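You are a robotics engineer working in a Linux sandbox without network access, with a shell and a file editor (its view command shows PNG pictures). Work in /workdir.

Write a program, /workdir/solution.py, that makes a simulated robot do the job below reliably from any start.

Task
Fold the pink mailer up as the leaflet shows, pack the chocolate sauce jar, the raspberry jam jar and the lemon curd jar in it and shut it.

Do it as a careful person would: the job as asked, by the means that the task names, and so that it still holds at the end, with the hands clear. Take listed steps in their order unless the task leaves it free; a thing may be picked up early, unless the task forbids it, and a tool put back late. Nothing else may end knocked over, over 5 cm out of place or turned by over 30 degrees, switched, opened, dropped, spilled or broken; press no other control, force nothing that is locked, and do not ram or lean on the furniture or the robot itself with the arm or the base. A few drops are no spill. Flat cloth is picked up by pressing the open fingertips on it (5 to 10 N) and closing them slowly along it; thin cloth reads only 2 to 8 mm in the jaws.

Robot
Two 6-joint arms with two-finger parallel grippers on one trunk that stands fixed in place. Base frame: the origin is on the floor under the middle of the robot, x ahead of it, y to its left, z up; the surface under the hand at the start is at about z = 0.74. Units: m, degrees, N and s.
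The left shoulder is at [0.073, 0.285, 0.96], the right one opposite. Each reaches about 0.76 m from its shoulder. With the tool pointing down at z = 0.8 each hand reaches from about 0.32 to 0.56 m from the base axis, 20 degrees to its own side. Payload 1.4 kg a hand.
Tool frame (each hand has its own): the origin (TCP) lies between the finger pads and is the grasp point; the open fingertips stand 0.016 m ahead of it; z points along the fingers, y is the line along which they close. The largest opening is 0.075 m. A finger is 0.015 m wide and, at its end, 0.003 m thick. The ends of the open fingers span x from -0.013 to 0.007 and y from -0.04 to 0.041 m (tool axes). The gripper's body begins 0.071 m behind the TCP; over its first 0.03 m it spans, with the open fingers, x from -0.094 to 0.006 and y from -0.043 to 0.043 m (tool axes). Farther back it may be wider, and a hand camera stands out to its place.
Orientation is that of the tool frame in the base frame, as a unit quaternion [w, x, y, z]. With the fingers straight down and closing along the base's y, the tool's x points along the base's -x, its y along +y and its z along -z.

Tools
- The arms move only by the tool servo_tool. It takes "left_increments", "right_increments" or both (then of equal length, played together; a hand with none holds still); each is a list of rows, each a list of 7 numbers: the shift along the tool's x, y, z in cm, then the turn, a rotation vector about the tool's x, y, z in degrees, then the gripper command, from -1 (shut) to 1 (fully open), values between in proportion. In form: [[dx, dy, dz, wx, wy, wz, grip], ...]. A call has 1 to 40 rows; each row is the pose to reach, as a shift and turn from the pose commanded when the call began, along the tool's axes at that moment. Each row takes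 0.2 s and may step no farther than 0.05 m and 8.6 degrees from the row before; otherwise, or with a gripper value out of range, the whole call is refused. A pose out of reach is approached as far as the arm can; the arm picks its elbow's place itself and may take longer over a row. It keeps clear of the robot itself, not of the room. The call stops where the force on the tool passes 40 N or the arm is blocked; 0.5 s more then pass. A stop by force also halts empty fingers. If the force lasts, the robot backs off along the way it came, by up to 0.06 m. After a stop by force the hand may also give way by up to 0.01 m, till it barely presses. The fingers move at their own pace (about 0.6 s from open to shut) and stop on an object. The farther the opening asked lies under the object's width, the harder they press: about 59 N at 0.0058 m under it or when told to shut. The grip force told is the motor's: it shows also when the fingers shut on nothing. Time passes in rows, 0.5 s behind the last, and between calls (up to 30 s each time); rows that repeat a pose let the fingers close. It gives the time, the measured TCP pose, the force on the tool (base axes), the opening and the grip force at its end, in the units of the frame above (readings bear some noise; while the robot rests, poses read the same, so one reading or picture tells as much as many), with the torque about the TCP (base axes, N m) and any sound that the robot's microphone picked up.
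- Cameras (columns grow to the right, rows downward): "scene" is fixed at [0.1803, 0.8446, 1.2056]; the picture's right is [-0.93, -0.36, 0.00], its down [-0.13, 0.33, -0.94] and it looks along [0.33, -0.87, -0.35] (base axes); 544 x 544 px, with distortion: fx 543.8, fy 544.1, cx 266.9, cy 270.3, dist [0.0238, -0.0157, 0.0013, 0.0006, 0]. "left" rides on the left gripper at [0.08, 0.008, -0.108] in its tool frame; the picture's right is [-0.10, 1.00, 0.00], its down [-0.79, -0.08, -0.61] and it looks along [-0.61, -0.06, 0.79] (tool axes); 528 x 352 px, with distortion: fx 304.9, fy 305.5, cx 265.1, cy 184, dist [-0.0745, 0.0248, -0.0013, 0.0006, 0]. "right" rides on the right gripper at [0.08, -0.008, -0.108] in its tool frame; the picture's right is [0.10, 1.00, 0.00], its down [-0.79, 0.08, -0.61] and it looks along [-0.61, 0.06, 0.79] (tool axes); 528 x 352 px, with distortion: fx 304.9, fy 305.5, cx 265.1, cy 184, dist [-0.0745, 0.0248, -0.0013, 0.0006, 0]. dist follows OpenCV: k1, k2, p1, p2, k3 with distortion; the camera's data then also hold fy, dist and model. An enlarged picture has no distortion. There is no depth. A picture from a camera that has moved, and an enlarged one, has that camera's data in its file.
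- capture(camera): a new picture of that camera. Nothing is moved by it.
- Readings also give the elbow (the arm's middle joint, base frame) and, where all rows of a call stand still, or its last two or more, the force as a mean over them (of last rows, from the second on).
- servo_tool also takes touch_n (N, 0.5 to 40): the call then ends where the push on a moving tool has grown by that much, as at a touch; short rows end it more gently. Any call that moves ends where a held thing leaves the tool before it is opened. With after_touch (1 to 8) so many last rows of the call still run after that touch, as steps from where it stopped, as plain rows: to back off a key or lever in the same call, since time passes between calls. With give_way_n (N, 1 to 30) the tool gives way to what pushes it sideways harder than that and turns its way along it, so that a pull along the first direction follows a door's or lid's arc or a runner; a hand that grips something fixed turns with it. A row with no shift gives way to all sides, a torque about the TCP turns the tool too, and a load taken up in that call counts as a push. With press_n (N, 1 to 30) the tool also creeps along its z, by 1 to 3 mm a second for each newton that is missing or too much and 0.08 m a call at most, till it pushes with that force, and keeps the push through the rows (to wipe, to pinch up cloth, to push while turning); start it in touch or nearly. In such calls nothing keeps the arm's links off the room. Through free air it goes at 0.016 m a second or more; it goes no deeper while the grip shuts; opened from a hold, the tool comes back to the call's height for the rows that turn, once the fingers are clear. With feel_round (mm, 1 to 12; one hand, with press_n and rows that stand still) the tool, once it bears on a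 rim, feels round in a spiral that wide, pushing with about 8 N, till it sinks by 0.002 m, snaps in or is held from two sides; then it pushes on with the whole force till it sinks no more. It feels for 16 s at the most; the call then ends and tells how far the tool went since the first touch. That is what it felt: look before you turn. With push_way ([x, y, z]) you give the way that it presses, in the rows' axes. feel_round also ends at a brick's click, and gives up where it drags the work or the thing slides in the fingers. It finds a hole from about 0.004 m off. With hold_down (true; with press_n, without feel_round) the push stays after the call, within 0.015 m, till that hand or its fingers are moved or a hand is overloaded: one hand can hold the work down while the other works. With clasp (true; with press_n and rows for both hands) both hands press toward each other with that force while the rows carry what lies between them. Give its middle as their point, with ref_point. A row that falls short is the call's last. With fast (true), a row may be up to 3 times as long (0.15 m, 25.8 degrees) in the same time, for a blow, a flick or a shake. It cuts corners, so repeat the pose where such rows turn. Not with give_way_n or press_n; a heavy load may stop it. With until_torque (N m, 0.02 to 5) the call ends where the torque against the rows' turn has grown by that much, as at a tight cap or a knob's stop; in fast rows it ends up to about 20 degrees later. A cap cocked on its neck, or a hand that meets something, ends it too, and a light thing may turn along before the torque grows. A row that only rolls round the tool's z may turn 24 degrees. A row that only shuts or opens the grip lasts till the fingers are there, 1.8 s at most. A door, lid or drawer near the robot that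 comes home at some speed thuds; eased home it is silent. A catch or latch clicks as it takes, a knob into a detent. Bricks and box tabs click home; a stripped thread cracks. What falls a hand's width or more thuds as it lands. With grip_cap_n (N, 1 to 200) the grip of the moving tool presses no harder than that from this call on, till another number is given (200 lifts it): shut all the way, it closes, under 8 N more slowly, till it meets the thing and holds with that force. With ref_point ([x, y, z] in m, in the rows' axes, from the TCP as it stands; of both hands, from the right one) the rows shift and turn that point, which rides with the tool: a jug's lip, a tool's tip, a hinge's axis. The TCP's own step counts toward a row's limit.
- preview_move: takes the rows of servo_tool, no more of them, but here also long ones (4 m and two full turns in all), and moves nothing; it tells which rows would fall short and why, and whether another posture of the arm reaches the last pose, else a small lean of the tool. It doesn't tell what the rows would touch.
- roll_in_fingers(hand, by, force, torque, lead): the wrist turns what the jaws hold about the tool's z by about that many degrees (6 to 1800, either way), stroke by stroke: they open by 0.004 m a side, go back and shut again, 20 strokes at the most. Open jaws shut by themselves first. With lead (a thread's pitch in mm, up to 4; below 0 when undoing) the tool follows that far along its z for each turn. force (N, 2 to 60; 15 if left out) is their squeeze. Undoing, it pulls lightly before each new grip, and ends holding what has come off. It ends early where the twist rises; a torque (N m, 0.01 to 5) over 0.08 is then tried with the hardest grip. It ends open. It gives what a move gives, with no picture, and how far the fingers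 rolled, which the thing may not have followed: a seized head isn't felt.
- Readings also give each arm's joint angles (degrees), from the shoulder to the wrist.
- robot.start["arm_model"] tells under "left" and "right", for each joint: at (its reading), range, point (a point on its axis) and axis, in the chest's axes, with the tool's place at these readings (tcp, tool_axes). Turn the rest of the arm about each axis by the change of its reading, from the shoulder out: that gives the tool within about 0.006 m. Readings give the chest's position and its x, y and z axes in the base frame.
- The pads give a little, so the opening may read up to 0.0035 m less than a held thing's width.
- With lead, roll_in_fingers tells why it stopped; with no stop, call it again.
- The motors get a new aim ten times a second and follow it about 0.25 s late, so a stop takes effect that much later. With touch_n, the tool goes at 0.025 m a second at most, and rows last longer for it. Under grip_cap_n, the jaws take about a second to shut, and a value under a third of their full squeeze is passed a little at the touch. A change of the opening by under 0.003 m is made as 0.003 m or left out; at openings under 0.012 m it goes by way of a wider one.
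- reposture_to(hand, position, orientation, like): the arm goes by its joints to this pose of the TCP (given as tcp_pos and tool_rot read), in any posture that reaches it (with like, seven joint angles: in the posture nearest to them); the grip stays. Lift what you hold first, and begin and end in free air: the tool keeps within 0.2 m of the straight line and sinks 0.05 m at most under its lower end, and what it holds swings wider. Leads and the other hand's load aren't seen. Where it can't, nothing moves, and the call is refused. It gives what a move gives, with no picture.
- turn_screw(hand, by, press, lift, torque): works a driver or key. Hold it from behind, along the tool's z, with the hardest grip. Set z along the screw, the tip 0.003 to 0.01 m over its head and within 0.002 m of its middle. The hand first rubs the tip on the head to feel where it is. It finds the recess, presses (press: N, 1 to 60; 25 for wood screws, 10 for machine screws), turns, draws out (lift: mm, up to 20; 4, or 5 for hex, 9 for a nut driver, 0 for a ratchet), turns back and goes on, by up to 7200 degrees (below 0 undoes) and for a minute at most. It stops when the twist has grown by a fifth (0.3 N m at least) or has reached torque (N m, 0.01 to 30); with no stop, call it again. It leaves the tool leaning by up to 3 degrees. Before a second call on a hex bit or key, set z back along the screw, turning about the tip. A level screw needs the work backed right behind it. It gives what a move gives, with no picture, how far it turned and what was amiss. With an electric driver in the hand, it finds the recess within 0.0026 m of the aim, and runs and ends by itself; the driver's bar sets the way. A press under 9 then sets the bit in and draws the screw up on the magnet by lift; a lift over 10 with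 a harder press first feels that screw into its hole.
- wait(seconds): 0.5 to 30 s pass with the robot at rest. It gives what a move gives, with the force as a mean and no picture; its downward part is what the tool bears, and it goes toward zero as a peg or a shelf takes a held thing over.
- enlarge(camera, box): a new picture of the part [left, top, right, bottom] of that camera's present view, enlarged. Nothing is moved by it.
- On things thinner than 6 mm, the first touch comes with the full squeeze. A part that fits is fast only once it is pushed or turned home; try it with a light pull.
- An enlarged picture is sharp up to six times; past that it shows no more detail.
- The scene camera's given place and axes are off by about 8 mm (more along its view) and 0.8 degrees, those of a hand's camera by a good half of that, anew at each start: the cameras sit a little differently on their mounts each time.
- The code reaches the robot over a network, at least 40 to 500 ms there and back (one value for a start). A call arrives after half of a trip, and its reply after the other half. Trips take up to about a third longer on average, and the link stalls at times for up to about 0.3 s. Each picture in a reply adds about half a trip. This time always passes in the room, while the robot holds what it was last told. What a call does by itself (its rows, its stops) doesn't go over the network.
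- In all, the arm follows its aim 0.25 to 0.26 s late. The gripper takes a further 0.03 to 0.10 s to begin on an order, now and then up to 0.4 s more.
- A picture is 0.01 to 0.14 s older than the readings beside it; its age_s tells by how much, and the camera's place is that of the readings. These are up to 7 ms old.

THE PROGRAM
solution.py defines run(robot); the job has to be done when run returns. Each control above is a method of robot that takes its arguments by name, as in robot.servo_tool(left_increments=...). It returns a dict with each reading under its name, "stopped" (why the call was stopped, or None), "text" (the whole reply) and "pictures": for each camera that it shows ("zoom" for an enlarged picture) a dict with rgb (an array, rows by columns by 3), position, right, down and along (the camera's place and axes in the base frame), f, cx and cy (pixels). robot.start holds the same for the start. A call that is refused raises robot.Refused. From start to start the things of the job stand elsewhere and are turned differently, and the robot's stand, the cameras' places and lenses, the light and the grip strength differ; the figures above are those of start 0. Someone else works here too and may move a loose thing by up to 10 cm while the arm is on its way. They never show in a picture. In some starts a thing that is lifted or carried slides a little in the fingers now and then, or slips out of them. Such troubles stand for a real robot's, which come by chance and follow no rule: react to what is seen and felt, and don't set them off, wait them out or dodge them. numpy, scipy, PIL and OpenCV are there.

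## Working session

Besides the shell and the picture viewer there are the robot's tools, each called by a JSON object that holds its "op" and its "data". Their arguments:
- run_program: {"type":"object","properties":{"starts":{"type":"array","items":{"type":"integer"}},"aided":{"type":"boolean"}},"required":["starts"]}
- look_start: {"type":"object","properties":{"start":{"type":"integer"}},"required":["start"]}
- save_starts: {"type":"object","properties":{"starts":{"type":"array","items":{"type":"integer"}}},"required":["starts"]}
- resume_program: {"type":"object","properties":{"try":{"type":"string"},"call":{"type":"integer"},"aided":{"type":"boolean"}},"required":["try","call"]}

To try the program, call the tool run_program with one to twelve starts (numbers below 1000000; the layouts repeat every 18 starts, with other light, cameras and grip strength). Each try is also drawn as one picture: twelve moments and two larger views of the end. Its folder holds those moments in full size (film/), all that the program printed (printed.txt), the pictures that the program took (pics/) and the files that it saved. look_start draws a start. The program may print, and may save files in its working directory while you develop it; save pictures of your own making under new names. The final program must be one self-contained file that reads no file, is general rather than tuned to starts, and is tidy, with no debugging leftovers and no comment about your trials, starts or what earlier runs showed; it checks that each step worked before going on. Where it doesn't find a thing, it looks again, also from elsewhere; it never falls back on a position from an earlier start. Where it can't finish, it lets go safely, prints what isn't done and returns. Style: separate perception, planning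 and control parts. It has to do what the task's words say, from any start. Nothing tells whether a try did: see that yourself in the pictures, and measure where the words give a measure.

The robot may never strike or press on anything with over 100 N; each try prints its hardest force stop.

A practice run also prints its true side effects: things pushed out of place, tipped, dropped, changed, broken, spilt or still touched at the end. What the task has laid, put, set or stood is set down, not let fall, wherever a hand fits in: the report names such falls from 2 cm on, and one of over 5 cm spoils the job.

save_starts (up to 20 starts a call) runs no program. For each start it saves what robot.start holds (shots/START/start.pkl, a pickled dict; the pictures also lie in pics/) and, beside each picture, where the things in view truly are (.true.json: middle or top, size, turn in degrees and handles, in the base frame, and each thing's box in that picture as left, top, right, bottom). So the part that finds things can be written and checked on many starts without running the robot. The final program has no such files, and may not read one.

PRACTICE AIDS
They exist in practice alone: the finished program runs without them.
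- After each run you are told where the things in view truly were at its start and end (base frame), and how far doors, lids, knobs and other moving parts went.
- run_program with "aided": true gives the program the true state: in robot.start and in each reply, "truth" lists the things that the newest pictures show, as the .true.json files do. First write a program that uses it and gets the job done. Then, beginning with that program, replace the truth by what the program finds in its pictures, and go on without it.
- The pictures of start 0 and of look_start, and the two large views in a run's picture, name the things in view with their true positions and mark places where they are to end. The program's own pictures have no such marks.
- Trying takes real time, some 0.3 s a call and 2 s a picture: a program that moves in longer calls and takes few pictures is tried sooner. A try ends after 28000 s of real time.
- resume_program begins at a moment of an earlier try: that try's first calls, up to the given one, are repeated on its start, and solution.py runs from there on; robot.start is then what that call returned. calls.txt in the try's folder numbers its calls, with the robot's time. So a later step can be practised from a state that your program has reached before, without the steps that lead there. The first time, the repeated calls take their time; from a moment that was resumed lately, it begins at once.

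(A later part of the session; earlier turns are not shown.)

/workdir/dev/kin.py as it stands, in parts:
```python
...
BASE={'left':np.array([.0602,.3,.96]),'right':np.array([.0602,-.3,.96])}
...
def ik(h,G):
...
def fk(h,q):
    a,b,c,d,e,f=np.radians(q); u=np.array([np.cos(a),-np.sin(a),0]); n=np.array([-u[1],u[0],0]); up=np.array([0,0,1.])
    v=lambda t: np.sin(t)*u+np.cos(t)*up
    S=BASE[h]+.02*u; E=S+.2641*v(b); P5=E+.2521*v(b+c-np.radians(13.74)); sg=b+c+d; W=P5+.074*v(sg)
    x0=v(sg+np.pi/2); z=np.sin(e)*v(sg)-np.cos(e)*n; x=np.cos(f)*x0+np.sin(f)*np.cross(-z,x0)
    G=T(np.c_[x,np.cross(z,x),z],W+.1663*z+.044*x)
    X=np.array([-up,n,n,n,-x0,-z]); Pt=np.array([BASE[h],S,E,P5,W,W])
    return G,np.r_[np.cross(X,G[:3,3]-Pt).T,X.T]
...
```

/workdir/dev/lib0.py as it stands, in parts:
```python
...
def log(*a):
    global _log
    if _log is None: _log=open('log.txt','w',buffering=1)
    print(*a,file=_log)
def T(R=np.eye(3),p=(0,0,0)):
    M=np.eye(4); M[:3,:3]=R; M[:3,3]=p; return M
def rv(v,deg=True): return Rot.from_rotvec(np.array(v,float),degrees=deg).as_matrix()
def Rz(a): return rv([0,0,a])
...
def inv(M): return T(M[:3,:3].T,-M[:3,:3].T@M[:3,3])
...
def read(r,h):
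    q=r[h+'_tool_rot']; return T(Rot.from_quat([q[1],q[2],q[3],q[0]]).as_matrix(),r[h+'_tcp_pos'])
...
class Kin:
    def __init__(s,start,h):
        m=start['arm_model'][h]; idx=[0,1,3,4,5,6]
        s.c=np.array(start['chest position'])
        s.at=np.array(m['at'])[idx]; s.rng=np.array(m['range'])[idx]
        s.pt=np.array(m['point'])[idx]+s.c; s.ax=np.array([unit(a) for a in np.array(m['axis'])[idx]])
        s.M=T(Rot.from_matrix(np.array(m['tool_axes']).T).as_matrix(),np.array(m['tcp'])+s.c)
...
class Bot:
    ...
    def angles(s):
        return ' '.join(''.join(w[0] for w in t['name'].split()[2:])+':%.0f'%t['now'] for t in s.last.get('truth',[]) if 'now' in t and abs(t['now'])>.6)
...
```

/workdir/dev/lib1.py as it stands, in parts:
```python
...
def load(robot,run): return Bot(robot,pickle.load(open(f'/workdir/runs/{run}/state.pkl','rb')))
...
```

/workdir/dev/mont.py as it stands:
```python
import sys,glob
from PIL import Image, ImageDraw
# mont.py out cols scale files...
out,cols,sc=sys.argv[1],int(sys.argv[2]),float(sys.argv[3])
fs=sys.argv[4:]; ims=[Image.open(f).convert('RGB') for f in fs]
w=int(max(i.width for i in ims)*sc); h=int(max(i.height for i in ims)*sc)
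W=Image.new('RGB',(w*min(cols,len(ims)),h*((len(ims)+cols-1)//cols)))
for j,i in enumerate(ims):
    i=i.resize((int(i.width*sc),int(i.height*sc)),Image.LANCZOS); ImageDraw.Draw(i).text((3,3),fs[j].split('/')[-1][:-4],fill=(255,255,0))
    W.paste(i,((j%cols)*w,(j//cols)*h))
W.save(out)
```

{"op": "run_program", "data": {"starts": [9,7,11], "aided": true}}

```text
start 9: the program ran to its end; ended at 100 s after 70 calls; force stops 0; side effects: none; picture: runs/020_start9/film.png
truly, at the start (base frame, m): pink mailer middle [0.32, 0.003, 0.741], turned -96.0 degrees; chocolate sauce jar middle [0.465, -0.246, 0.759], turned 82.0 degrees; pink mailer inside top [0.324, 0.003, 0.743], turned -96.0 degrees; raspberry jam jar middle [0.472, 0.331, 0.759], turned -133.0 degrees; lemon curd jar middle [0.571, -0.195, 0.759], turned -107.0 degrees; pink mailer left outer wall middle [0.333, 0.137, 0.741], turned to -0.0 degrees (shut 90.0, open 0.0); pink mailer left wall top middle [0.337, 0.172, 0.741], turned to 0.0 degrees (shut 90.0, open 0.0); pink mailer left front ear middle [0.246, 0.136, 0.741], turned to -0.0 degrees (shut 90.0, open 0.0); pink mailer left inner wall middle [0.341, 0.206, 0.741], turned to 0.0 degrees (shut 90.0, open 0.0); pink mailer left back ear middle [0.419, 0.119, 0.741], turned to 0.0 degrees (shut 90.0, open 0.0); pink mailer front wall middle [0.232, 0.012, 0.741], turned to 0.0 degrees (shut 90.0, open 0.0); pink mailer back wall middle [0.407, -0.006, 0.741], turned to -0.0 degrees (shut 90.0, open 0.0); pink mailer left lid wing middle [0.505, 0.1, 0.741], turned to 0.0 degrees (shut 90.0, open 0.0); pink mailer right inner wall middle [0.299, -0.2, 0.741], turned to 0.0 degrees (shut 90.0, open 0.0); pink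 mailer lid middle [0.493, -0.015, 0.741], turned to -0.0 degrees (shut 90.0, open 0.0); pink mailer right wall top middle [0.302, -0.166, 0.741], turned to 0.0 degrees (shut 90.0, open 0.0)
truly, at the end (base frame, m): pink mailer middle [0.32, 0.003, 0.741], turned -96.0 degrees; chocolate sauce jar middle [0.465, -0.246, 0.759], turned 82.0 degrees; pink mailer inside top [0.324, 0.003, 0.743], turned -96.0 degrees; raspberry jam jar middle [0.472, 0.331, 0.759], turned -133.0 degrees; lemon curd jar middle [0.571, -0.195, 0.759], turned -107.0 degrees; pink mailer right inner wall middle [0.299, -0.2, 0.741], turned to 0.0 degrees (shut 90.0, open 0.0); pink mailer left front ear middle [0.246, 0.136, 0.741], turned to -0.0 degrees (shut 90.0, open 0.0); pink mailer right wall top middle [0.302, -0.166, 0.741], turned to 0.0 degrees (shut 90.0, open 0.0); pink mailer left inner wall middle [0.341, 0.206, 0.741], turned to 0.0 degrees (shut 90.0, open 0.0); pink mailer left wall top middle [0.337, 0.172, 0.741], turned to 0.0 degrees (shut 90.0, open 0.0); pink mailer right outer wall middle [0.306, -0.131, 0.741], turned to -0.0 degrees (shut 90.0, open 0.0); pink mailer left outer wall middle [0.333, 0.137, 0.741], turned to -0.0 degrees (shut 90.0, open 0.0); pink mailer right back ear middle [0.393, -0.13, 0.741], turned to 0.0 degrees (shut 90.0, open 0.0); pink mailer right front ear middle [0.221, -0.112, 0.741], turned to -0.0 degrees (shut 90.0, open 0.0); pink mailer front wall middle [0.232, 0.012, 0.741], turned to 0.0 degrees (shut 90.0, open 0.0); pink mailer right lid wing middle [0.482, -0.129, 0.741], turned to 0.0 degrees (shut 90.0, open 0.0)
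truly, parts that move: pink mailer left outer wall turns from 90 (shut) to 0 (open) degrees: -0 at the start, -0 to -0 on the way, -0 at the end; pink mailer left wall top turns from 90 (shut) to 0 (open) degrees: 0 at the start, 0 to 0 on the way, 0 at the end; pink mailer left front ear turns from 90 (shut) to 0 (open) degrees: -0 at the start, -0 to -0 on the way, -0 at the end; pink mailer left inner wall turns from 90 (shut) to 0 (open) degrees: 0 at the start, 0 to 0 on the way, 0 at the end; pink mailer left back ear turns from 90 (shut) to 0 (open) degrees: 0 at the start, 0 to 0 on the way, 0 at the end; pink mailer front wall turns from 90 (shut) to 0 (open) degrees: 0 at the start, 0 to 0 on the way, 0 at the end; pink mailer back wall turns from 90 (shut) to 0 (open) degrees: -0 at the start, -0 to -0 on the way, -0 at the end; pink mailer left lid wing turns from 90 (shut) to 0 (open) degrees: 0 at the start, 0 to 0 on the way, 0 at the end

start 7: the program ran to its end; ended at 98 s after 70 calls; force stops 0; side effects: none; picture: runs/020_start7/film.png
truly, at the start (base frame, m): pink mailer middle [0.354, -0.07, 0.741], turned -98.0 degrees; chocolate sauce jar middle [0.476, -0.276, 0.759], turned 74.0 degrees; pink mailer inside top [0.358, -0.07, 0.743], turned -98.0 degrees; raspberry jam jar middle [0.366, 0.314, 0.759], turned -156.0 degrees; lemon curd jar middle [0.587, -0.261, 0.759], turned -57.0 degrees; pink mailer left front ear middle [0.286, 0.066, 0.741], turned to -0.0 degrees (shut 90.0, open 0.0); pink mailer left outer wall middle [0.373, 0.064, 0.741], turned to -0.0 degrees (shut 90.0, open 0.0); pink mailer front wall middle [0.268, -0.057, 0.741], turned to 0.0 degrees (shut 90.0, open 0.0); pink mailer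 left wall top middle [0.378, 0.099, 0.741], turned to 0.0 degrees (shut 90.0, open 0.0); pink mailer left inner wall middle [0.383, 0.133, 0.741], turned to 0.0 degrees (shut 90.0, open 0.0); pink mailer left back ear middle [0.458, 0.042, 0.741], turned to 0.0 degrees (shut 90.0, open 0.0); pink mailer back wall middle [0.442, -0.082, 0.741], turned to -0.0 degrees (shut 90.0, open 0.0); pink mailer right front ear middle [0.251, -0.181, 0.741], turned to -0.0 degrees (shut 90.0, open 0.0); pink mailer right inner wall middle [0.326, -0.272, 0.741], turned to 0.0 degrees (shut 90.0, open 0.0); pink mailer right outer wall middle [0.335, -0.203, 0.741], turned to -0.0 degrees (shut 90.0, open 0.0); pink mailer left lid wing middle [0.544, 0.02, 0.741], turned to 0.0 degrees (shut 90.0, open 0.0)
truly, at the end (base frame, m): pink mailer middle [0.354, -0.07, 0.741], turned -98.0 degrees; chocolate sauce jar middle [0.476, -0.276, 0.759], turned 74.0 degrees; pink mailer inside top [0.358, -0.07, 0.743], turned -98.0 degrees; raspberry jam jar middle [0.366, 0.314, 0.759], turned -156.0 degrees; lemon curd jar middle [0.587, -0.261, 0.759], turned -57.0 degrees; pink mailer right wall top middle [0.33, -0.238, 0.741], turned to 0.0 degrees (shut 90.0, open 0.0); pink mailer right inner wall middle [0.326, -0.272, 0.741], turned to 0.0 degrees (shut 90.0, open 0.0); pink mailer right outer wall middle [0.335, -0.203, 0.741], turned to -0.0 degrees (shut 90.0, open 0.0); pink mailer right front ear middle [0.251, -0.181, 0.741], turned to -0.0 degrees (shut 90.0, open 0.0); pink mailer right back ear middle [0.423, -0.205, 0.741], turned to 0.0 degrees (shut 90.0, open 0.0); pink mailer left inner wall middle [0.383, 0.133, 0.741], turned to 0.0 degrees (shut 90.0, open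 0.0); pink mailer left wall top middle [0.378, 0.099, 0.741], turned to 0.0 degrees (shut 90.0, open 0.0); pink mailer left front ear middle [0.286, 0.066, 0.741], turned to -0.0 degrees (shut 90.0, open 0.0); pink mailer left outer wall middle [0.373, 0.064, 0.741], turned to -0.0 degrees (shut 90.0, open 0.0); pink mailer front wall middle [0.268, -0.057, 0.741], turned to 0.0 degrees (shut 90.0, open 0.0); pink mailer right lid wing middle [0.511, -0.208, 0.741], turned to 0.0 degrees (shut 90.0, open 0.0)
truly, parts that move: pink mailer left front ear turns from 90 (shut) to 0 (open) degrees: -0 at the start, -0 to -0 on the way, -0 at the end; pink mailer left outer wall turns from 90 (shut) to 0 (open) degrees: -0 at the start, -0 to -0 on the way, -0 at the end; pink mailer front wall turns from 90 (shut) to 0 (open) degrees: 0 at the start, 0 to 0 on the way, 0 at the end; pink mailer left wall top turns from 90 (shut) to 0 (open) degrees: 0 at the start, 0 to 0 on the way, 0 at the end; pink mailer left inner wall turns from 90 (shut) to 0 (open) degrees: 0 at the start, 0 to 0 on the way, 0 at the end; pink mailer left back ear turns from 90 (shut) to 0 (open) degrees: 0 at the start, 0 to 0 on the way, 0 at the end; pink mailer back wall turns from 90 (shut) to 0 (open) degrees: -0 at the start, -0 to -0 on the way, -0 at the end; pink mailer right front ear turns from 90 (shut) to 0 (open) degrees: -0 at the start, -0 to -0 on the way, -0 at the end

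start 11: the program ran to its end; ended at 90 s after 70 calls; force stops 0; side effects: none; picture: runs/020_start11/film.png
truly, at the start (base frame, m): pink mailer middle [0.348, 0.031, 0.741], turned -81.0 degrees; chocolate sauce jar middle [0.43, -0.247, 0.759], turned -38.0 degrees; pink mailer inside top [0.352, 0.032, 0.743], turned -81.0 degrees; raspberry jam jar middle [0.458, 0.316, 0.759], turned -17.0 degrees; lemon curd jar middle [0.513, -0.184, 0.759], turned 174.0 degrees; pink mailer left outer wall middle [0.327, 0.165, 0.741], turned to -0.0 degrees (shut 90.0, open 0.0); pink mailer left wall top middle [0.322, 0.199, 0.741], turned to 0.0 degrees (shut 90.0, open 0.0); pink mailer left back ear middle [0.414, 0.169, 0.741], turned to 0.0 degrees (shut 90.0, open 0.0); pink mailer left inner wall middle [0.316, 0.233, 0.741], turned to 0.0 degrees (shut 90.0, open 0.0); pink mailer left front ear middle [0.243, 0.141, 0.741], turned to -0.0 degrees (shut 90.0, open 0.0); pink mailer back wall middle [0.436, 0.045, 0.741], turned to -0.0 degrees (shut 90.0, open 0.0); pink mailer left lid wing middle [0.503, 0.173, 0.741], turned to 0.0 degrees (shut 90.0, open 0.0); pink mailer front wall middle [0.262, 0.018, 0.741], turned to 0.0 degrees (shut 90.0, open 0.0); pink mailer lid middle [0.521, 0.059, 0.741], turned to -0.0 degrees (shut 90.0, open 0.0); pink mailer right back ear middle [0.454, -0.078, 0.741], turned to 0.0 degrees (shut 90.0, open 0.0); pink mailer tuck flap middle [0.602, 0.072, 0.741], turned to -0.0 degrees (shut 90.0, open 0.0)
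truly, at the end (base frame, m): pink mailer middle [0.348, 0.031, 0.741], turned -81.0 degrees; chocolate sauce jar middle [0.43, -0.247, 0.759], turned -38.0 degrees; pink mailer inside top [0.352, 0.032, 0.743], turned -81.0 degrees; raspberry jam jar middle [0.458, 0.316, 0.759], turned -17.0 degrees; lemon curd jar middle [0.513, -0.184, 0.759], turned 174.0 degrees; pink mailer left inner wall middle [0.316, 0.233, 0.741], turned to 0.0 degrees (shut 90.0, open 0.0); pink mailer left wall top middle [0.322, 0.199, 0.741], turned to 0.0 degrees (shut 90.0, open 0.0); pink mailer left outer wall middle [0.327, 0.165, 0.741], turned to -0.0 degrees (shut 90.0, open 0.0); pink mailer right inner wall middle [0.381, -0.17, 0.741], turned to 0.0 degrees (shut 90.0, open 0.0); pink mailer left back ear middle [0.414, 0.169, 0.741], turned to 0.0 degrees (shut 90.0, open 0.0); pink mailer right wall top middle [0.375, -0.136, 0.741], turned to 0.0 degrees (shut 90.0, open 0.0); pink mailer left front ear middle [0.243, 0.141, 0.741], turned to -0.0 degrees (shut 90.0, open 0.0); pink mailer right front ear middle [0.283, -0.106, 0.741], turned to -0.0 degrees (shut 90.0, open 0.0); pink mailer right outer wall middle [0.37, -0.102, 0.741], turned to -0.0 degrees (shut 90.0, open 0.0); pink mailer left lid wing middle [0.503, 0.173, 0.741], turned to 0.0 degrees (shut 90.0, open 0.0); pink mailer right back ear middle [0.454, -0.078, 0.741], turned to 0.0 degrees (shut 90.0, open 0.0)
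truly, parts that move: pink mailer left outer wall turns from 90 (shut) to 0 (open) degrees: -0 at the start, -0 to -0 on the way, -0 at the end; pink mailer left wall top turns from 90 (shut) to 0 (open) degrees: 0 at the start, 0 to 0 on the way, 0 at the end; pink mailer left back ear turns from 90 (shut) to 0 (open) degrees: 0 at the start, 0 to 0 on the way, 0 at the end; pink mailer left inner wall turns from 90 (shut) to 0 (open) degrees: 0 at the start, 0 to 0 on the way, 0 at the end; pink mailer left front ear turns from 90 (shut) to 0 (open) degrees: -0 at the start, -0 to -0 on the way, -0 at the end; pink mailer back wall turns from 90 (shut) to 0 (open) degrees: -0 at the start, -0 to -0 on the way, -0 at the end; pink mailer left lid wing turns from 90 (shut) to 0 (open) degrees: 0 at the start, 0 to 0 on the way, 0 at the end; pink mailer front wall turns from 90 (shut) to 0 (open) degrees: 0 at the start, 0 to 0 on the way, 0 at the end
```

```bash
cd /workdir; ls runs | tail -3; cat runs/02[0-2]*/log.txt | cut -c1-200; python3 dev/mont.py w/a.png 4 0.75 $(for d in runs/02[0-2]*; do ls $d/pics/*left.png | sed -n 2,3p;  ls $d/pics/*right.png | sed -n 4,5p; done)
```

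```text
020_start11
020_start7
020_start9
   > ['left hand OOR: row 2 (row 2: joint 4 at its end (1 is at the shoulder); short by 0.009 m and 0.0 degrees)']
   > ['left hand OOR: row 4 (row 4: the arm would meet the other arm; short by 0.002 m and 3.0 degrees)']
```

View /workdir/w/a.png

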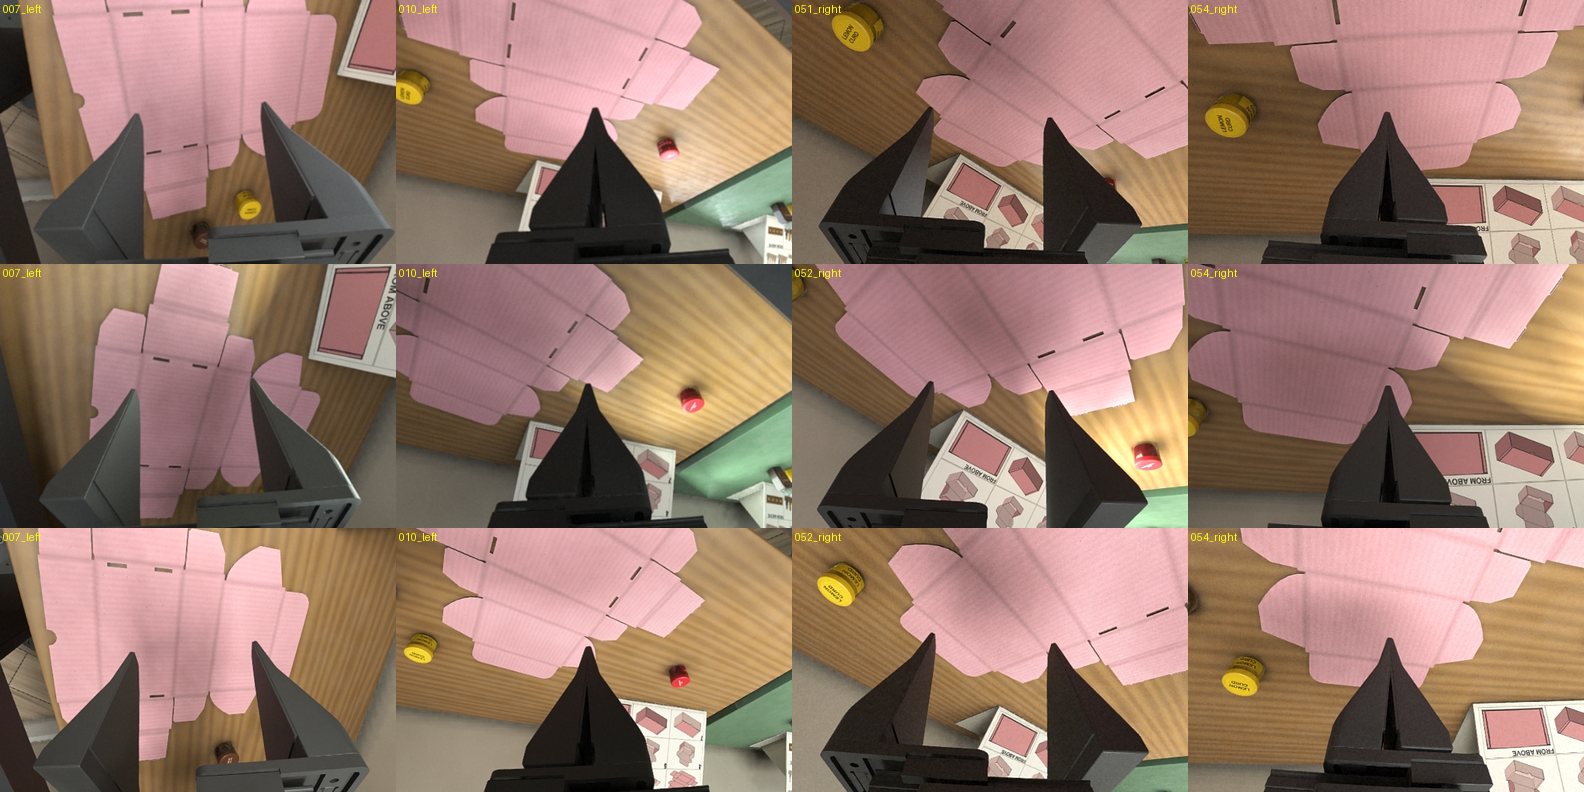

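```bash
cd /workdir; cat > dev/see.py <<'E'
import numpy as np, cv2
from lib0 import T,rv,inv,Rot,unit
CARD=3.0
def _blank():
    """name -> (parent, pivot, axis, cut lines, outline), flat blank in mm"""
    notch=[(11*np.cos(a),-119.3+11*np.sin(a)) for a in np.linspace(0,np.pi,7)]
    mir=lambda pts:[(-x,y) for x,y in pts]
    flp=lambda pts:[(x,-y) for x,y in pts]
    tuck=[(86.6,229.3),(86.7,262),(85,269.6),(80.5,276.5),(73.2,281.5),(65.5,283.2)]; tuck+=mir(tuck)[::-1]
    top=[(100,-119.3),*notch,(-100,-119.3)]
    slots=[[(sx*x,sy*y) for x,y in((93.9,17.5),(93.9,41.5),(99,41.5),(99,17.5),(93.9,17.5))] for sx in(1,-1) for sy in(1,-1)]
    box=lambda x,y0,y1:[(x,y0),(x,y1),(-x,y1),(-x,y0)]
    P={'base':(None,(0,0),(1,0),slots,box(103.3,-56.5,56.5)),
       'front':('base',(0,-56.5),(-1,0),[top],[(100,-56.5),*top,(-100,-56.5)]),
       'back':('base',(0,56.5),(1,0),[],box(100,56.5,119.4)),
       'lid':('back',(0,119.4),(1,0),[],box(92.1,119.4,229.3)),
       'tuck':('lid',(0,229.3),(1,0),[tuck],tuck)}
    ear=[(100,-116.5),(126,-115),(151.3,-101),(151.3,-63.2),(147.7,-59.6),(100,-59.6)]
    outer=[(103.3,56.2),(108.5,57.6),(166.3,57.6)]
    inner=[(173,53.3),(233,50.4),(233,40.8),(236,38.3),(236,20.6),(233,18.4)]; inner+=flp(inner)[::-1]
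    wing=[(92.1,121.7),(100.5,122.7),(108.6,126.1),(118.2,132.8),(128,142.7),(138.6,157),(145,167.2),(145,201.8),(92.1,221)]
    for s,n in((-1,'L'),(1,'R')):
        m=mir if s<0 else list
        for name,parent,x,cuts,outline in(('front ear','front',100,[ear],ear),('back ear','back',100,[flp(ear)],flp(ear)),
                ('outer','base',103.3,[outer,flp(outer)],outer+flp(outer)[::-1]),
                ('top','outer'+n,166.3,[],[(166.3,53.6),(173,53.3),(173,-53.3),(166.3,-53.6)]),
                ('inner','top'+n,173,[inner],inner),('wing','lid',92.1,[wing],wing)):
            P[name+n]=(parent,(s*x,0),(0,-s),[m(c) for c in cuts],m(outline))
    return P
PANELS=_blank(); NAMES=list(PANELS); IDX={n:i for i,n in enumerate(NAMES)}
ORG=np.array([250,130])
def _raster():
    ids=np.full((430*2,500*2),-1,np.int32)
    for i,n in enumerate(NAMES): cv2.fillPoly(ids,[np.round((np.array(PANELS[n][4])+ORG)*2).astype(np.int32)],i)
    for c in PANELS['base'][3]: cv2.fillPoly(ids,[np.round((np.array(c)+ORG)*2).astype(np.int32)],-1)
    return ids
IDS=_raster()
def panel_at(xy):
    k=np.clip(np.round((xy+ORG)*2).astype(int),0,np.array(IDS.shape[::-1])-1); return IDS[k[...,1],k[...,0]]
def _rim():
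    out=[]
    for i,n in enumerate(NAMES):
        for c in PANELS[n][3]:
            for a,b in zip(np.array(c[:-1],float),np.array(c[1:],float)):
                L=np.linalg.norm(b-a); t=(b-a)/L; o=np.array([t[1],-t[0]]); k=int(round(L/3))
                if panel_at((a+b)/2+1.2*o)==i: o=-o
                if L>4: out+=[(i,*(a+(b-a)*(j+.5)/k),*t,*o) for j in range(k)]
    return np.array(out)
RIM=_rim()
def frames(angles):
    """panel frames (mm) in the mailer frame"""
    F={}
    for n,(par,p,a,_,_) in PANELS.items():
        if par is None: F[n]=T(p=(0,0,CARD/2)); continue
        R=rv(np.array([*a,0.])*angles.get(n,0.)); p=np.array([*p,0.]); F[n]=F[par]@T(R,p-R@p)
    return np.array([F[n] for n in NAMES])
class View:
    def __init__(s,pic,opening):
        s.rgb=pic['rgb']; s.f=np.array([pic['f'],pic.get('fy',pic['f'])]); s.c=np.array([pic['cx'],pic['cy']]); s.dist=np.array(pic.get('dist',np.zeros(5)),float)
        s.pose=T(Rot.from_matrix(np.c_[pic['right'],pic['down'],pic['along']]).as_matrix(),np.array(pic['position'])*1000)
        im=cv2.GaussianBlur(s.rgb.astype(np.float32),(0,0),.8)+4
        a=np.log(im[...,0]/im[...,1]); b=np.log(im[...,2]/im[...,1]); s.a,s.b=a,b
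        s.pink=np.clip((np.minimum(a+1.5*b,2*a)-.02)/.12,0,1)*np.clip((1.15-a)/.2,0,1)*np.clip((im[...,0]-45)/25,0,1)
        s.gx=cv2.Sobel(im,cv2.CV_32F,1,0)/8; s.gy=cv2.Sobel(im,cv2.CV_32F,0,1)/8; s.lum=im.mean(2)
        s.free=np.ones(a.shape,np.float32)
    def project(s,X):
        z=np.maximum(X[...,2],1e-3); x,y=X[...,0]/z,X[...,1]/z; k1,k2,p1,p2,k3=s.dist; r=np.minimum(x*x+y*y,2); k=1+r*(k1+r*(k2+r*k3))
        return np.stack([x*k+2*p1*x*y+p2*(r+2*x*x),y*k+p1*(r+2*y*y)+2*p2*x*y],-1)*s.f+s.c
    def mask_hand(s,tool,opening):
        C=inv(s.pose)@tool; m=np.zeros(s.pink.shape,np.uint8); w=opening/2
        parts=[[(x,sg*(w+y),z) for x,y,z in((5,0,16),(5,3,16),(-5,0,16),(-5,3,16),(5,7,-14),(5,14,-29),(5,25,-55),(5,0,-71),(5,25,-71),(-95,0,-57),(-95,20,-57),(-55,0,-35))] for sg in(1,-1)]
        parts.append([(x,y,z) for x in(6,-94) for y in(-62,62) for z in(-62,-75)])
        for p in parts: cv2.fillConvexPoly(m,cv2.convexHull(s.project(apply(C,np.array(p,float))).astype(np.int32)),1)
        s.hand=m; s.free=1-cv2.dilate(m,np.ones((15,15),np.uint8)).astype(np.float32)
def apply(M,X): return X@M[:3,:3].T+M[:3,3]
def look_up(img,uv): return cv2.remap(img,uv[...,0].astype(np.float32),uv[...,1].astype(np.float32),cv2.INTER_LINEAR,borderValue=0)
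def rim_points(F,eye):
    """points of the cut edges on the faces turned to the eye"""
    i=RIM[:,0].astype(int); side=np.sign(np.einsum('ij,ij->i',F[:,:3,2],eye-F[:,:3,3]))[i]
    return i,np.c_[RIM[:,1:3],side*CARD/2]
def place(F,i,p): return np.einsum('nij,nj->ni',F[i,:3,:3],p)+F[i,:3,3]
def unhidden(F,eye,X,own):
    e=np.einsum('pji,pj->pi',F[:,:3,:3],eye-F[:,:3,3]); x=np.einsum('pji,pnj->pni',F[:,:3,:3],X[None]-F[:,None,:3,3])
    ez=e[:,None,2]; cross=(x[...,2]*np.sign(ez)<0)
    t=ez/np.where(cross,ez-x[...,2],1); hit=e[:,None,:2]+(x[...,:2]-e[:,None,:2])*t[...,None]
    k=np.arange(len(F))[:,None]
    return ~(cross&(panel_at(hit)==k)&(k!=own)).any(0)
def outline(v,C,angles):
    """visible rim of the card in view v whose camera stands at C in the mailer frame"""
    F=frames(angles); eye=C[:3,3]; i,p=rim_points(F,eye); I=inv(C); X=place(F,i,p); Xc=apply(I,X); uv=v.project(Xc)
    z=np.zeros((len(i),1)); t=v.project(apply(I,place(F,i,p+np.c_[RIM[:,3:5],z])))-uv; o=v.project(apply(I,place(F,i,p+np.c_[RIM[:,5:7],z])))-uv
    L=np.linalg.norm(t,axis=1)+1e-9; n=np.c_[t[:,1],-t[:,0]]/L[:,None]; across=(n*o).sum(1); n*=np.sign(across)[:,None]
    ok=(Xc[:,2]>40)&(np.abs(across)>.12)&(look_up(v.free,uv[None])[0]>.99)
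    ok[ok]=unhidden(F,eye,X[ok],i[ok])
    return i[ok],p[ok],uv[ok],n[ok],np.minimum(L[ok],1.5)
def edge_profile(v,uv,n,reach):
    t=np.arange(-reach-3,reach+3.01,1.); at=uv[:,None]+t[None,:,None]*n[:,None]
    gx,gy=look_up(v.gx,at),look_up(v.gy,at); nx,ny=n[:,None,None,0],n[:,None,None,1]
    g=np.linalg.norm(gx*nx+gy*ny,axis=2); along=np.linalg.norm(gx*ny-gy*nx,axis=2)
    pk=look_up(v.pink,at); inner,outer=pk[:,:-6],pk[:,5:-1]; c=g[:,3:-3]; l,r=g[:,2:-4],g[:,4:-2]
    rel=np.maximum(c-1.5*along[:,3:-3],0)/(look_up(v.lum,at)[:,3:-3]+25)
    w=(c>=l)*(c>r)*inner*(rel**2/(rel**2+.04**2))*(1-.4*outer)*look_up(v.free,at)[:,3:-3]
    return t[3:-3]+np.clip((r-l)/(2*(2*c-l-r)+1e-6),-.5,.5),w
def support(v,C,angles,sigma):
    i,p,uv,n,L=outline(v,C,angles)
    if not len(i): return i,np.zeros(0),L
    t,w=edge_profile(v,uv,n,int(2*sigma+1)); return i,(w*np.exp(-.5*(t/sigma)**2)).max(1),L
def refine(views,cams,angles,free,x0,prior,sigmas=(10,7,5,3.5,2.5,1.7,1.2,1,1)):
    """cams(x)-> camera poses in mailer frame; x = pose parameters then the free hinge angles"""
    x=np.r_[x0,[angles.get(n,0.) for n in free]]; mean=x.copy(); k=len(x0)
    ang=lambda x:{**angles,**dict(zip(free,x[k:]))}
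    Pi=prior if np.ndim(prior)==2 else np.diag(1/np.array(prior,float)**2)
    for sg in sigmas:
        H=Pi.copy(); g=Pi@(mean-x)
        alt=[(cams(y[:k]),frames(ang(y))) for y in x+np.eye(len(x))*.05]
        for j,(v,C) in enumerate(zip(views,cams(x[:k]))):
            i,p,uv,n,L=outline(v,C,ang(x))
            if len(i)<5: continue
            t,w=edge_profile(v,uv,n,int(2.5*sg+1)); w=w*np.exp(-.5*(t/sg)**2); m=w.sum(1)
            r=(w*t).sum(1)/(m+1e-9); wt=L*m/(m+.25)/(4*sg*sg)
            J=np.array([((v.project(apply(inv(c[j]),place(F,i,p)))-uv)*n).sum(1)/.05 for c,F in alt]).T
            H+=(J.T*wt)@J; g+=J.T@(wt*r)
        x+=np.linalg.solve(H,g)
    return x[:k],ang(x),H
def nudge(C,x): return C@T(rv(x[3:6]),x[:3])
def best_turn(v,C,angles,span=42):
    """turn of the camera that best lays the rim on the picture's edges"""
    i,p,uv,n,L=outline(v,C,angles)
    if len(i)<10: return np.zeros(6)
    t,w=edge_profile(v,uv,n,int(span*1.5)); w=cv2.dilate(w.astype(np.float32),np.ones((1,5)))*L[:,None]; w=cv2.blur(w,(5,1))
    X=apply(inv(C),place(frames(angles),i,p)); J=np.array([((v.project(X@rv(e*.1))-uv)*n).sum(1)/.1 for e in np.eye(3)])
    s=np.arange(-7,7.1,.5); G=np.stack(np.meshgrid(s,s,np.arange(-6,6.1,1.5)),-1).reshape(-1,3)
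    k=np.clip(np.round(G@J).astype(int)+w.shape[1]//2,0,w.shape[1]-1)
    return np.r_[0,0,0,G[w[np.arange(len(i)),k].sum(1).argmax()]]
def draw(v,C,angles,scale=1):
    im=cv2.resize(v.rgb,None,fx=scale,fy=scale,interpolation=cv2.INTER_CUBIC).copy(); i,p,uv,n,L=outline(v,C,angles); _,s,_=support(v,C,angles,1.5)
    for q,k in zip(uv,s): cv2.circle(im,tuple(np.round((q+.5)*scale-.5).astype(int)),1,(0,255,0) if k>.3 else(0,0,255),-1)
    return im
def mm(G): G=G.copy(); G[:3,3]*=1000; return G
E
cat > w/fit1.py <<'E'
import sys,time; sys.path.insert(0,'/workdir/dev')
from lib1 import *
from see import *
out={}; ims=[]
for k in(9,7,11):
    SH=pickle.load(open(f'runs/020_start{k}/shots.pkl','rb')); m=SH[0]['truth']['pink mailer']; M=mm(T(Rz(m['yaw']),[*m['centre'][:2],.74])); out[k]=[]; t0=time.time()
    for j,s in enumerate(SH):
        h=s['h']; w=s['read'][h+'_gripper_width']*1000; v=View(s['pic'],w); tool=mm(read(s['read'],h)); v.mask_hand(tool,w)
        C0=inv(M)@v.pose; C1=nudge(C0,best_turn(v,C0,{}))
        x,_,H=refine([v],lambda x:[nudge(C1,x)],{},[],np.zeros(6),[20,20,20,5,5,5],(7,7,5,5,3.5,2.5,1.7,1.2,1,1)); C=nudge(C1,x)
        i,sc,L=support(v,C,{},1.2); D=inv(C0)@C
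        out[k].append(dict(h=h,C=C,C0=C0,H=H,tool=tool,M=M,sc=(sc>.3).mean(),read=s['read'],cmd=s['cmd']))
        if j%8==1: ims.append(draw(v,C,{}))
    print(k,[round(o['sc'],2) for o in out[k]],time.time()-t0)
pickle.dump(out,open('w/fit1.pkl','wb')); print(SH[0]['keys'],list(SH[0]['pic']))
cv2.imwrite('w/a.png',np.vstack([np.hstack(ims[i:i+3]) for i in(0,3,6)])[...,::-1])
E
python3 w/fit1.py | sed 's/np.float64//g'
```

```text
9 [(1.0), (1.0), (0.98), (1.0), (0.99), (1.0), (0.99), (0.99), (0.98), (0.99), (0.99), (0.99), (0.98), (0.99), (1.0), (0.97), (0.99), (0.99), (0.98), (1.0), (1.0), (0.99), (0.99), (0.98), (0.99), (1.0), (1.0), (0.99), (0.99), (0.99), (0.98), (1.0)] 3.534409761428833
7 [(0.96), (0.98), (0.95), (1.0), (0.93), (1.0), (0.99), (0.98), (0.98), (0.96), (0.98), (0.99), (0.97), (0.97), (0.98), (1.0), (0.99), (1.0), (0.96), (0.99), (1.0), (0.98), (0.99), (0.99), (0.99), (0.99), (1.0), (0.97), (1.0), (0.99), (0.99), (1.0)] 3.9883434772491455
11 [(0.98), (0.96), (0.97), (0.99), (0.97), (1.0), (0.98), (1.0), (0.98), (0.98), (0.98), (0.98), (0.98), (0.99), (1.0), (0.99), (0.96), (0.99), (0.98), (1.0), (0.99), (0.99), (0.98), (0.98), (0.99), (1.0), (0.99), (0.98), (1.0), (1.0), (0.99), (1.0)] 3.9277544021606445
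['stopped', 'text', 'taken', 'truth', 'pictures'] ['position', 'right', 'down', 'along', 'f', 'cx', 'cy', 'fy', 'dist', 'model', 'age_s', 'rgb']
```

View /workdir/w/a.png

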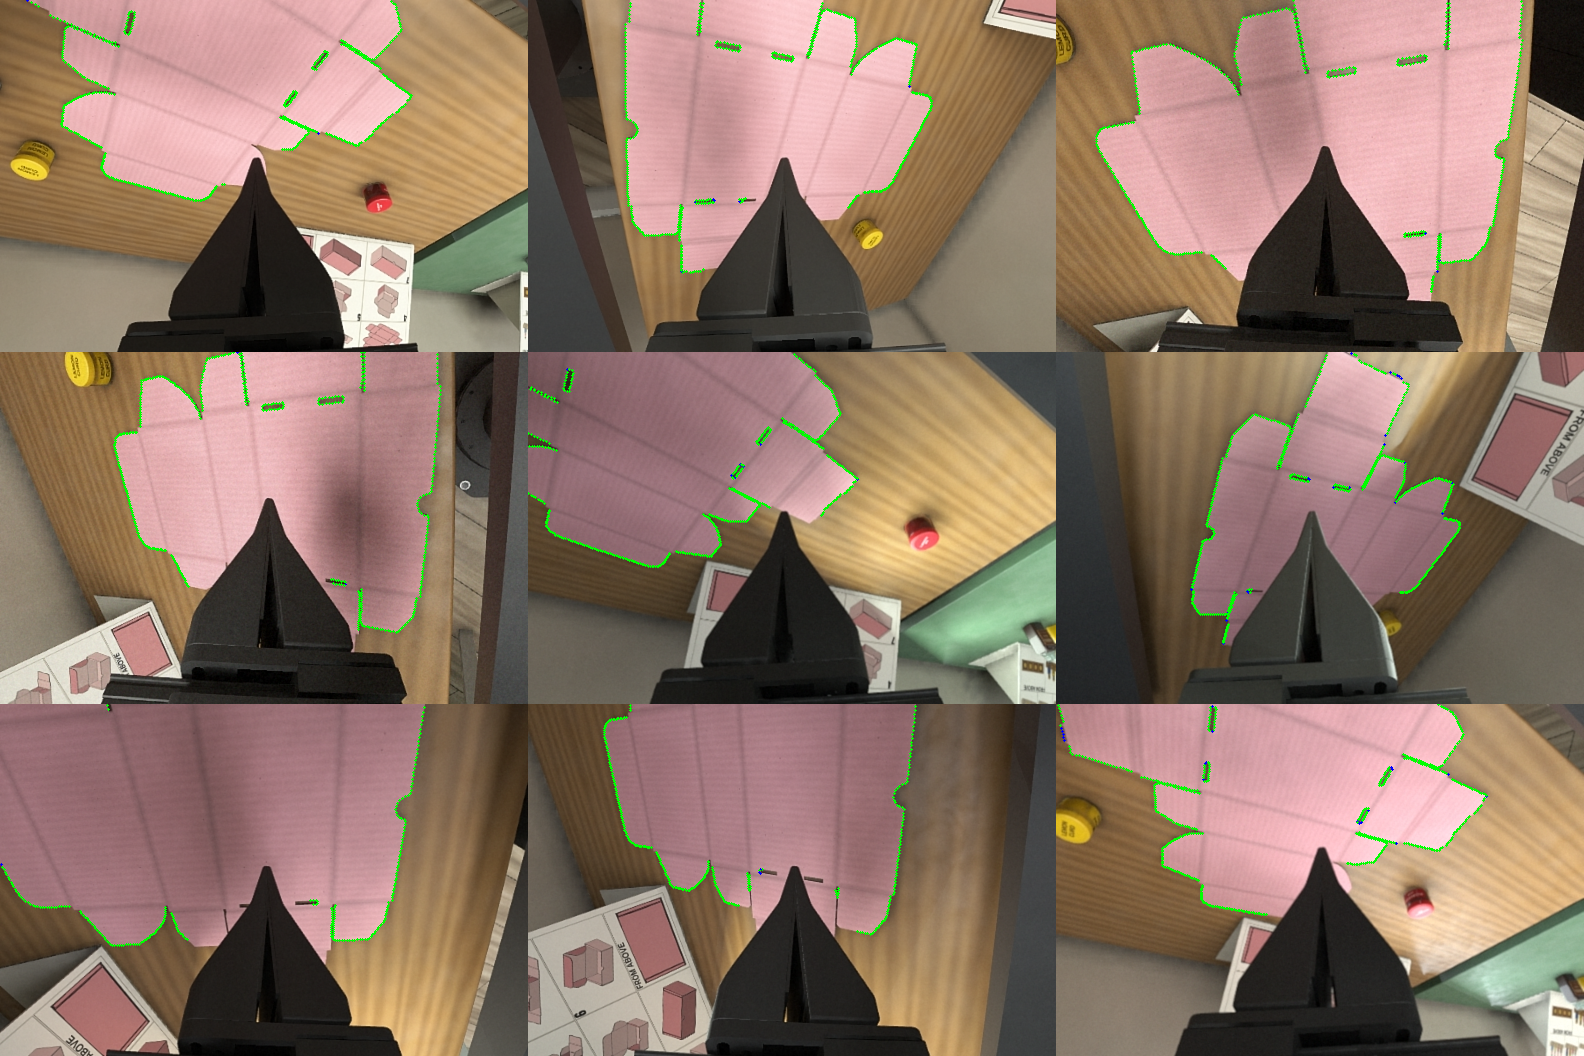

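```bash
cd /workdir
cat > w/cal1.py <<'E'
import sys,time; sys.path.insert(0,'/workdir/dev')
from lib1 import *
from see import *
from scipy.optimize import least_squares
out=pickle.load(open('w/fit1.pkl','rb'))
def grav(h,q):
    G,J=fk(h,q); _,_,(S,E,P5,W)=ik(h,G); X=J[3:].T; Pt=[BASE[h],S,E,P5,W,W]
    ms=[(1,(S+E)/2,1.3),(2,(E+P5)/2,1.0),(3,(P5+W)/2,.45),(4,W+.02*G[:3,2],.35),(5,W+.075*G[:3,2]+.01*G[:3,0],.65)]
    return np.array([sum(X[j]@np.cross(c-Pt[j],[0,0,-9.81*m]) for k,c,m in ms if k>=j) for j in range(6)])
def dif(A,B): D=inv(A)@B; return np.r_[D[:3,3],Rot.from_matrix(D[:3,:3]).as_rotvec(degrees=True)]
for k,O in out.items():
    for o in O:
        G=read(o['read'],o['h']); o['q']=ik(o['h'],G)[0]; o['g']=grav(o['h'],o['q']); o['mount']=inv(o['tool'])@o['M']@o['C0']; o['dq']=ik(o['h'],o['cmd'][o['h']])[0]-o['q']
        o['L']=np.linalg.cholesky(np.linalg.inv(np.linalg.inv(o['H'])+np.diag([.3,.3,.3,.05,.05,.05])**2)).T
    for mode in('none','off','off+g','off+g+bl'):
        def pred(o,x):
            p=x[4+24*(o['h']=='right'):][:24]; M=o['M']@T(Rz(x[2]),[x[0],x[1],x[3]])
            dq=p[:6]*('off' in mode)+p[12:18]*o['g']*('+g' in mode)+p[18:24]*np.tanh(o['g']/.15)*('bl' in mode)
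            return inv(M)@nudge(mm(fk(o['h'],o['q']+dq)[0])@o['mount'],p[6:12])
        sd=np.r_[.5,.5,.5,1,np.tile(np.r_[[2]*6,[4]*3,[.5]*3,[.3]*3,[2]*3,[.5]*6],2)]
        f=lambda x:np.concatenate([o['L']@dif(o['C'],pred(o,x)) for o in O]+[x/sd])
        x=least_squares(f,np.zeros(52),max_nfev=8).x
        tip=inv(O[0]['mount'])@[0,0,16,1]
        E=np.array([np.r_[(o['C']@inv(o['mount'])@[0,0,16,1]-pred(o,x)@inv(o['mount'])@[0,0,16,1])[:3],dif(o['C'],pred(o,x))[3:]] for o in O])
        print(k,mode,'rms',np.sqrt((E**2).mean(0)).round(2),'M',x[:4].round(1))
        if mode!='none' and mode!='off':
            for a in(x[4:28],x[28:]): print('   off',a[:6].round(1),'mnt',a[6:12].round(1),'g',a[12:18].round(2),'bl',a[18:].round(1))
print(np.array([o['g'] for o in O[:16]]).round(2)[:6])
E
python3 w/cal1.py
```

```text
9 none rms [3.53 2.07 1.8  1.1  0.64 0.66] M [-3.1 -5.8  2.7  5.6]
9 off rms [0.96 0.85 0.38 0.18 0.14 0.15] M [-0.6  0.6 -0.9  0.6]
9 off+g rms [0.91 0.69 0.38 0.18 0.14 0.14] M [-1.   0.7 -0.9 -0.1]
   off [ 1.7 -0.   1.1 -1.5  2.5 -3.7] mnt [ 3.2 -4.5  0.2 -0.1  0.4  0.4] g [-0.    0.02 -0.35  0.96 -0.33  3.83] bl [ 0. -0. -0. -0. -0.  0.]
   off [ 0.8 -0.2 -0.7  0.4  0.6 -2.2] mnt [ 0.4 -1.1 -0.7 -0.8 -0.5 -0.2] g [ 0.    0.04  0.14  0.82  1.26 -1.77] bl [0. 0. 0. 0. 0. 0.]
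9 off+g+bl rms [0.84 0.67 0.4  0.17 0.14 0.13] M [-1.1  0.7 -0.9 -0.1]
   off [ 1.7  0.   1.3 -1.5  2.6 -3.6] mnt [ 3.1 -4.5 -0.  -0.2  0.4  0.4] g [ 0.    0.02 -0.41  0.6  -1.6   1.84] bl [0.  0.  0.1 0.1 0.3 0.8]
   off [ 0.7 -0.2 -0.7  0.4  0.6 -2.1] mnt [ 0.4 -1.1 -0.6 -0.8 -0.5 -0.2] g [ 0.    0.04  0.14  0.58 -0.32 -0.87] bl [-0.  -0.  -0.   0.1  0.4 -0.4]
7 none rms [1.46 0.96 1.12 0.57 0.28 0.28] M [-0.5 -0.2 -1.   7.2]
7 off rms [0.74 0.71 0.81 0.17 0.16 0.13] M [ 0.2  0.3 -0.2 -0.6]
7 off+g rms [0.81 0.54 0.56 0.17 0.14 0.1 ] M [ 0.2  0.1 -0.2 -0.1]
   off [-0.2 -0.7  2.6 -0.5 -1.2 -0.2] mnt [ 2.2 -5.2 -2.6  0.1  0.7  0.4] g [ 0.    0.04 -0.44  1.37  0.86  1.72] bl [ 0.  0.  0.  0. -0. -0.]
   off [ 0.1 -1.   1.2 -1.2  0.6  1.6] mnt [ 0.3 -4.5 -2.2  0.6 -0.  -0.1] g [-0.    0.07 -0.05  0.85  0.86  0.14] bl [0. 0. 0. 0. 0. 0.]
7 off+g+bl rms [0.77 0.54 0.57 0.17 0.13 0.1 ] M [ 0.1  0.1 -0.2  0. ]
   off [-0.2 -0.7  2.7 -0.4 -1.1 -0.1] mnt [ 2.2 -5.2 -2.6  0.1  0.7  0.4] g [ 0.    0.04 -0.51  1.37 -0.49  0.83] bl [ 0.  -0.   0.2  0.   0.4  0.3]
   off [ 0.1 -0.9  1.1 -1.2  0.6  1.6] mnt [ 0.4 -4.5 -2.3  0.6 -0.  -0.1] g [-0.    0.06 -0.05  0.88 -0.07 -0.  ] bl [ 0.  -0.1  0.1 -0.   0.2 -0. ]
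11 none rms [2.33 2.   1.92 0.66 0.59 0.5 ] M [ 2.2 -3.1  1.   7. ]
11 off rms [0.76 0.82 0.73 0.2  0.17 0.15] M [-1.4  2.7  0.4 -0.2]
11 off+g rms [0.96 0.71 0.57 0.24 0.17 0.13] M [-1.   2.   0.3  1.1]
   off [ 0.4 -0.5  3.  -0.9  1.3  1.3] mnt [-1.9  0.3  4.7 -0.6  0.3  0.2] g [-0.    0.03 -0.54  1.23  0.24  3.94] bl [ 0. -0. -0. -0.  0.  0.]
   off [-0.1 -1.4  1.9 -2.   0.7 -1. ] mnt [ 1.5  0.6 -5.  -0.2 -0.2 -0.1] g [-0.    0.08 -0.12  0.63  0.62 -2.45] bl [0. 0. 0. 0. 0. 0.]
11 off+g+bl rms [0.94 0.71 0.58 0.24 0.18 0.13] M [-1.1  1.9  0.4  1.1]
   off [ 0.4 -0.4  3.1 -0.9  1.3  1.4] mnt [-1.9  0.5  4.4 -0.6  0.3  0.2] g [-0.    0.03 -0.59  1.12 -1.07  2.08] bl [ 0.  -0.   0.2  0.   0.3  0.9]
   off [-0.1 -1.3  1.8 -2.   0.6 -0.9] mnt [ 1.5  0.5 -4.9 -0.2 -0.2 -0.1] g [-0.    0.08 -0.13  0.47  0.22 -1.1 ] bl [-0.  -0.1  0.1  0.1  0.1 -0.5]
[[ 0.    9.01  4.67 -0.15 -0.2   0.02]
 [ 0.    7.74  4.76 -0.06 -0.05  0.  ]
 [ 0.    6.42  4.92  0.24 -0.16  0.02]
 [ 0.    9.12  4.81  0.   -0.15  0.01]
 [ 0.    6.71  4.85  0.12 -0.16  0.02]
 [ 0.    9.88  4.81 -0.   -0.07  0.01]]
```

```bash
cd /workdir
cat > w/fing.py <<'E'
import sys; sys.path.insert(0,'/workdir/dev')
from lib1 import *
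from see import *
ims=[]
for k,h in((9,'left'),(11,'right')):
    SH=[s for s in pickle.load(open(f'runs/020_start{k}/shots.pkl','rb')) if s['h']==h and s['read'][h+'_gripper_width']>.07]
    im=np.mean([s['pic']['rgb'] for s in SH],0); s=SH[0]; v=View(s['pic'],75); C=inv(v.pose)@mm(read(s['read'],h))
    # rectify on the plane x=5
    y,z=np.meshgrid(np.arange(-70,70,.16),np.arange(26,-60,-.16)); uv=v.project(apply(C,np.stack([np.full(y.shape,5.),y,z],-1)))
    r=cv2.remap((255*(im/255)**.6).astype(np.uint8),uv[...,0].astype('f4'),uv[...,1].astype('f4'),cv2.INTER_CUBIC).copy()
    for yy in range(-60,61,10): cv2.line(r,(int((yy+70)/.16),0),(int((yy+70)/.16),600),(0,255,255),1)
    for zz in range(-50,21,10): cv2.line(r,(0,int((26-zz)/.16)),(900,int((26-zz)/.16)),(0,255,255) if zz else(255,0,0),1)
    ims.append(r)
cv2.imwrite('w/a.png',np.hstack(ims)[...,::-1])
E
python3 w/fing.py
```

```text
(no output)
```

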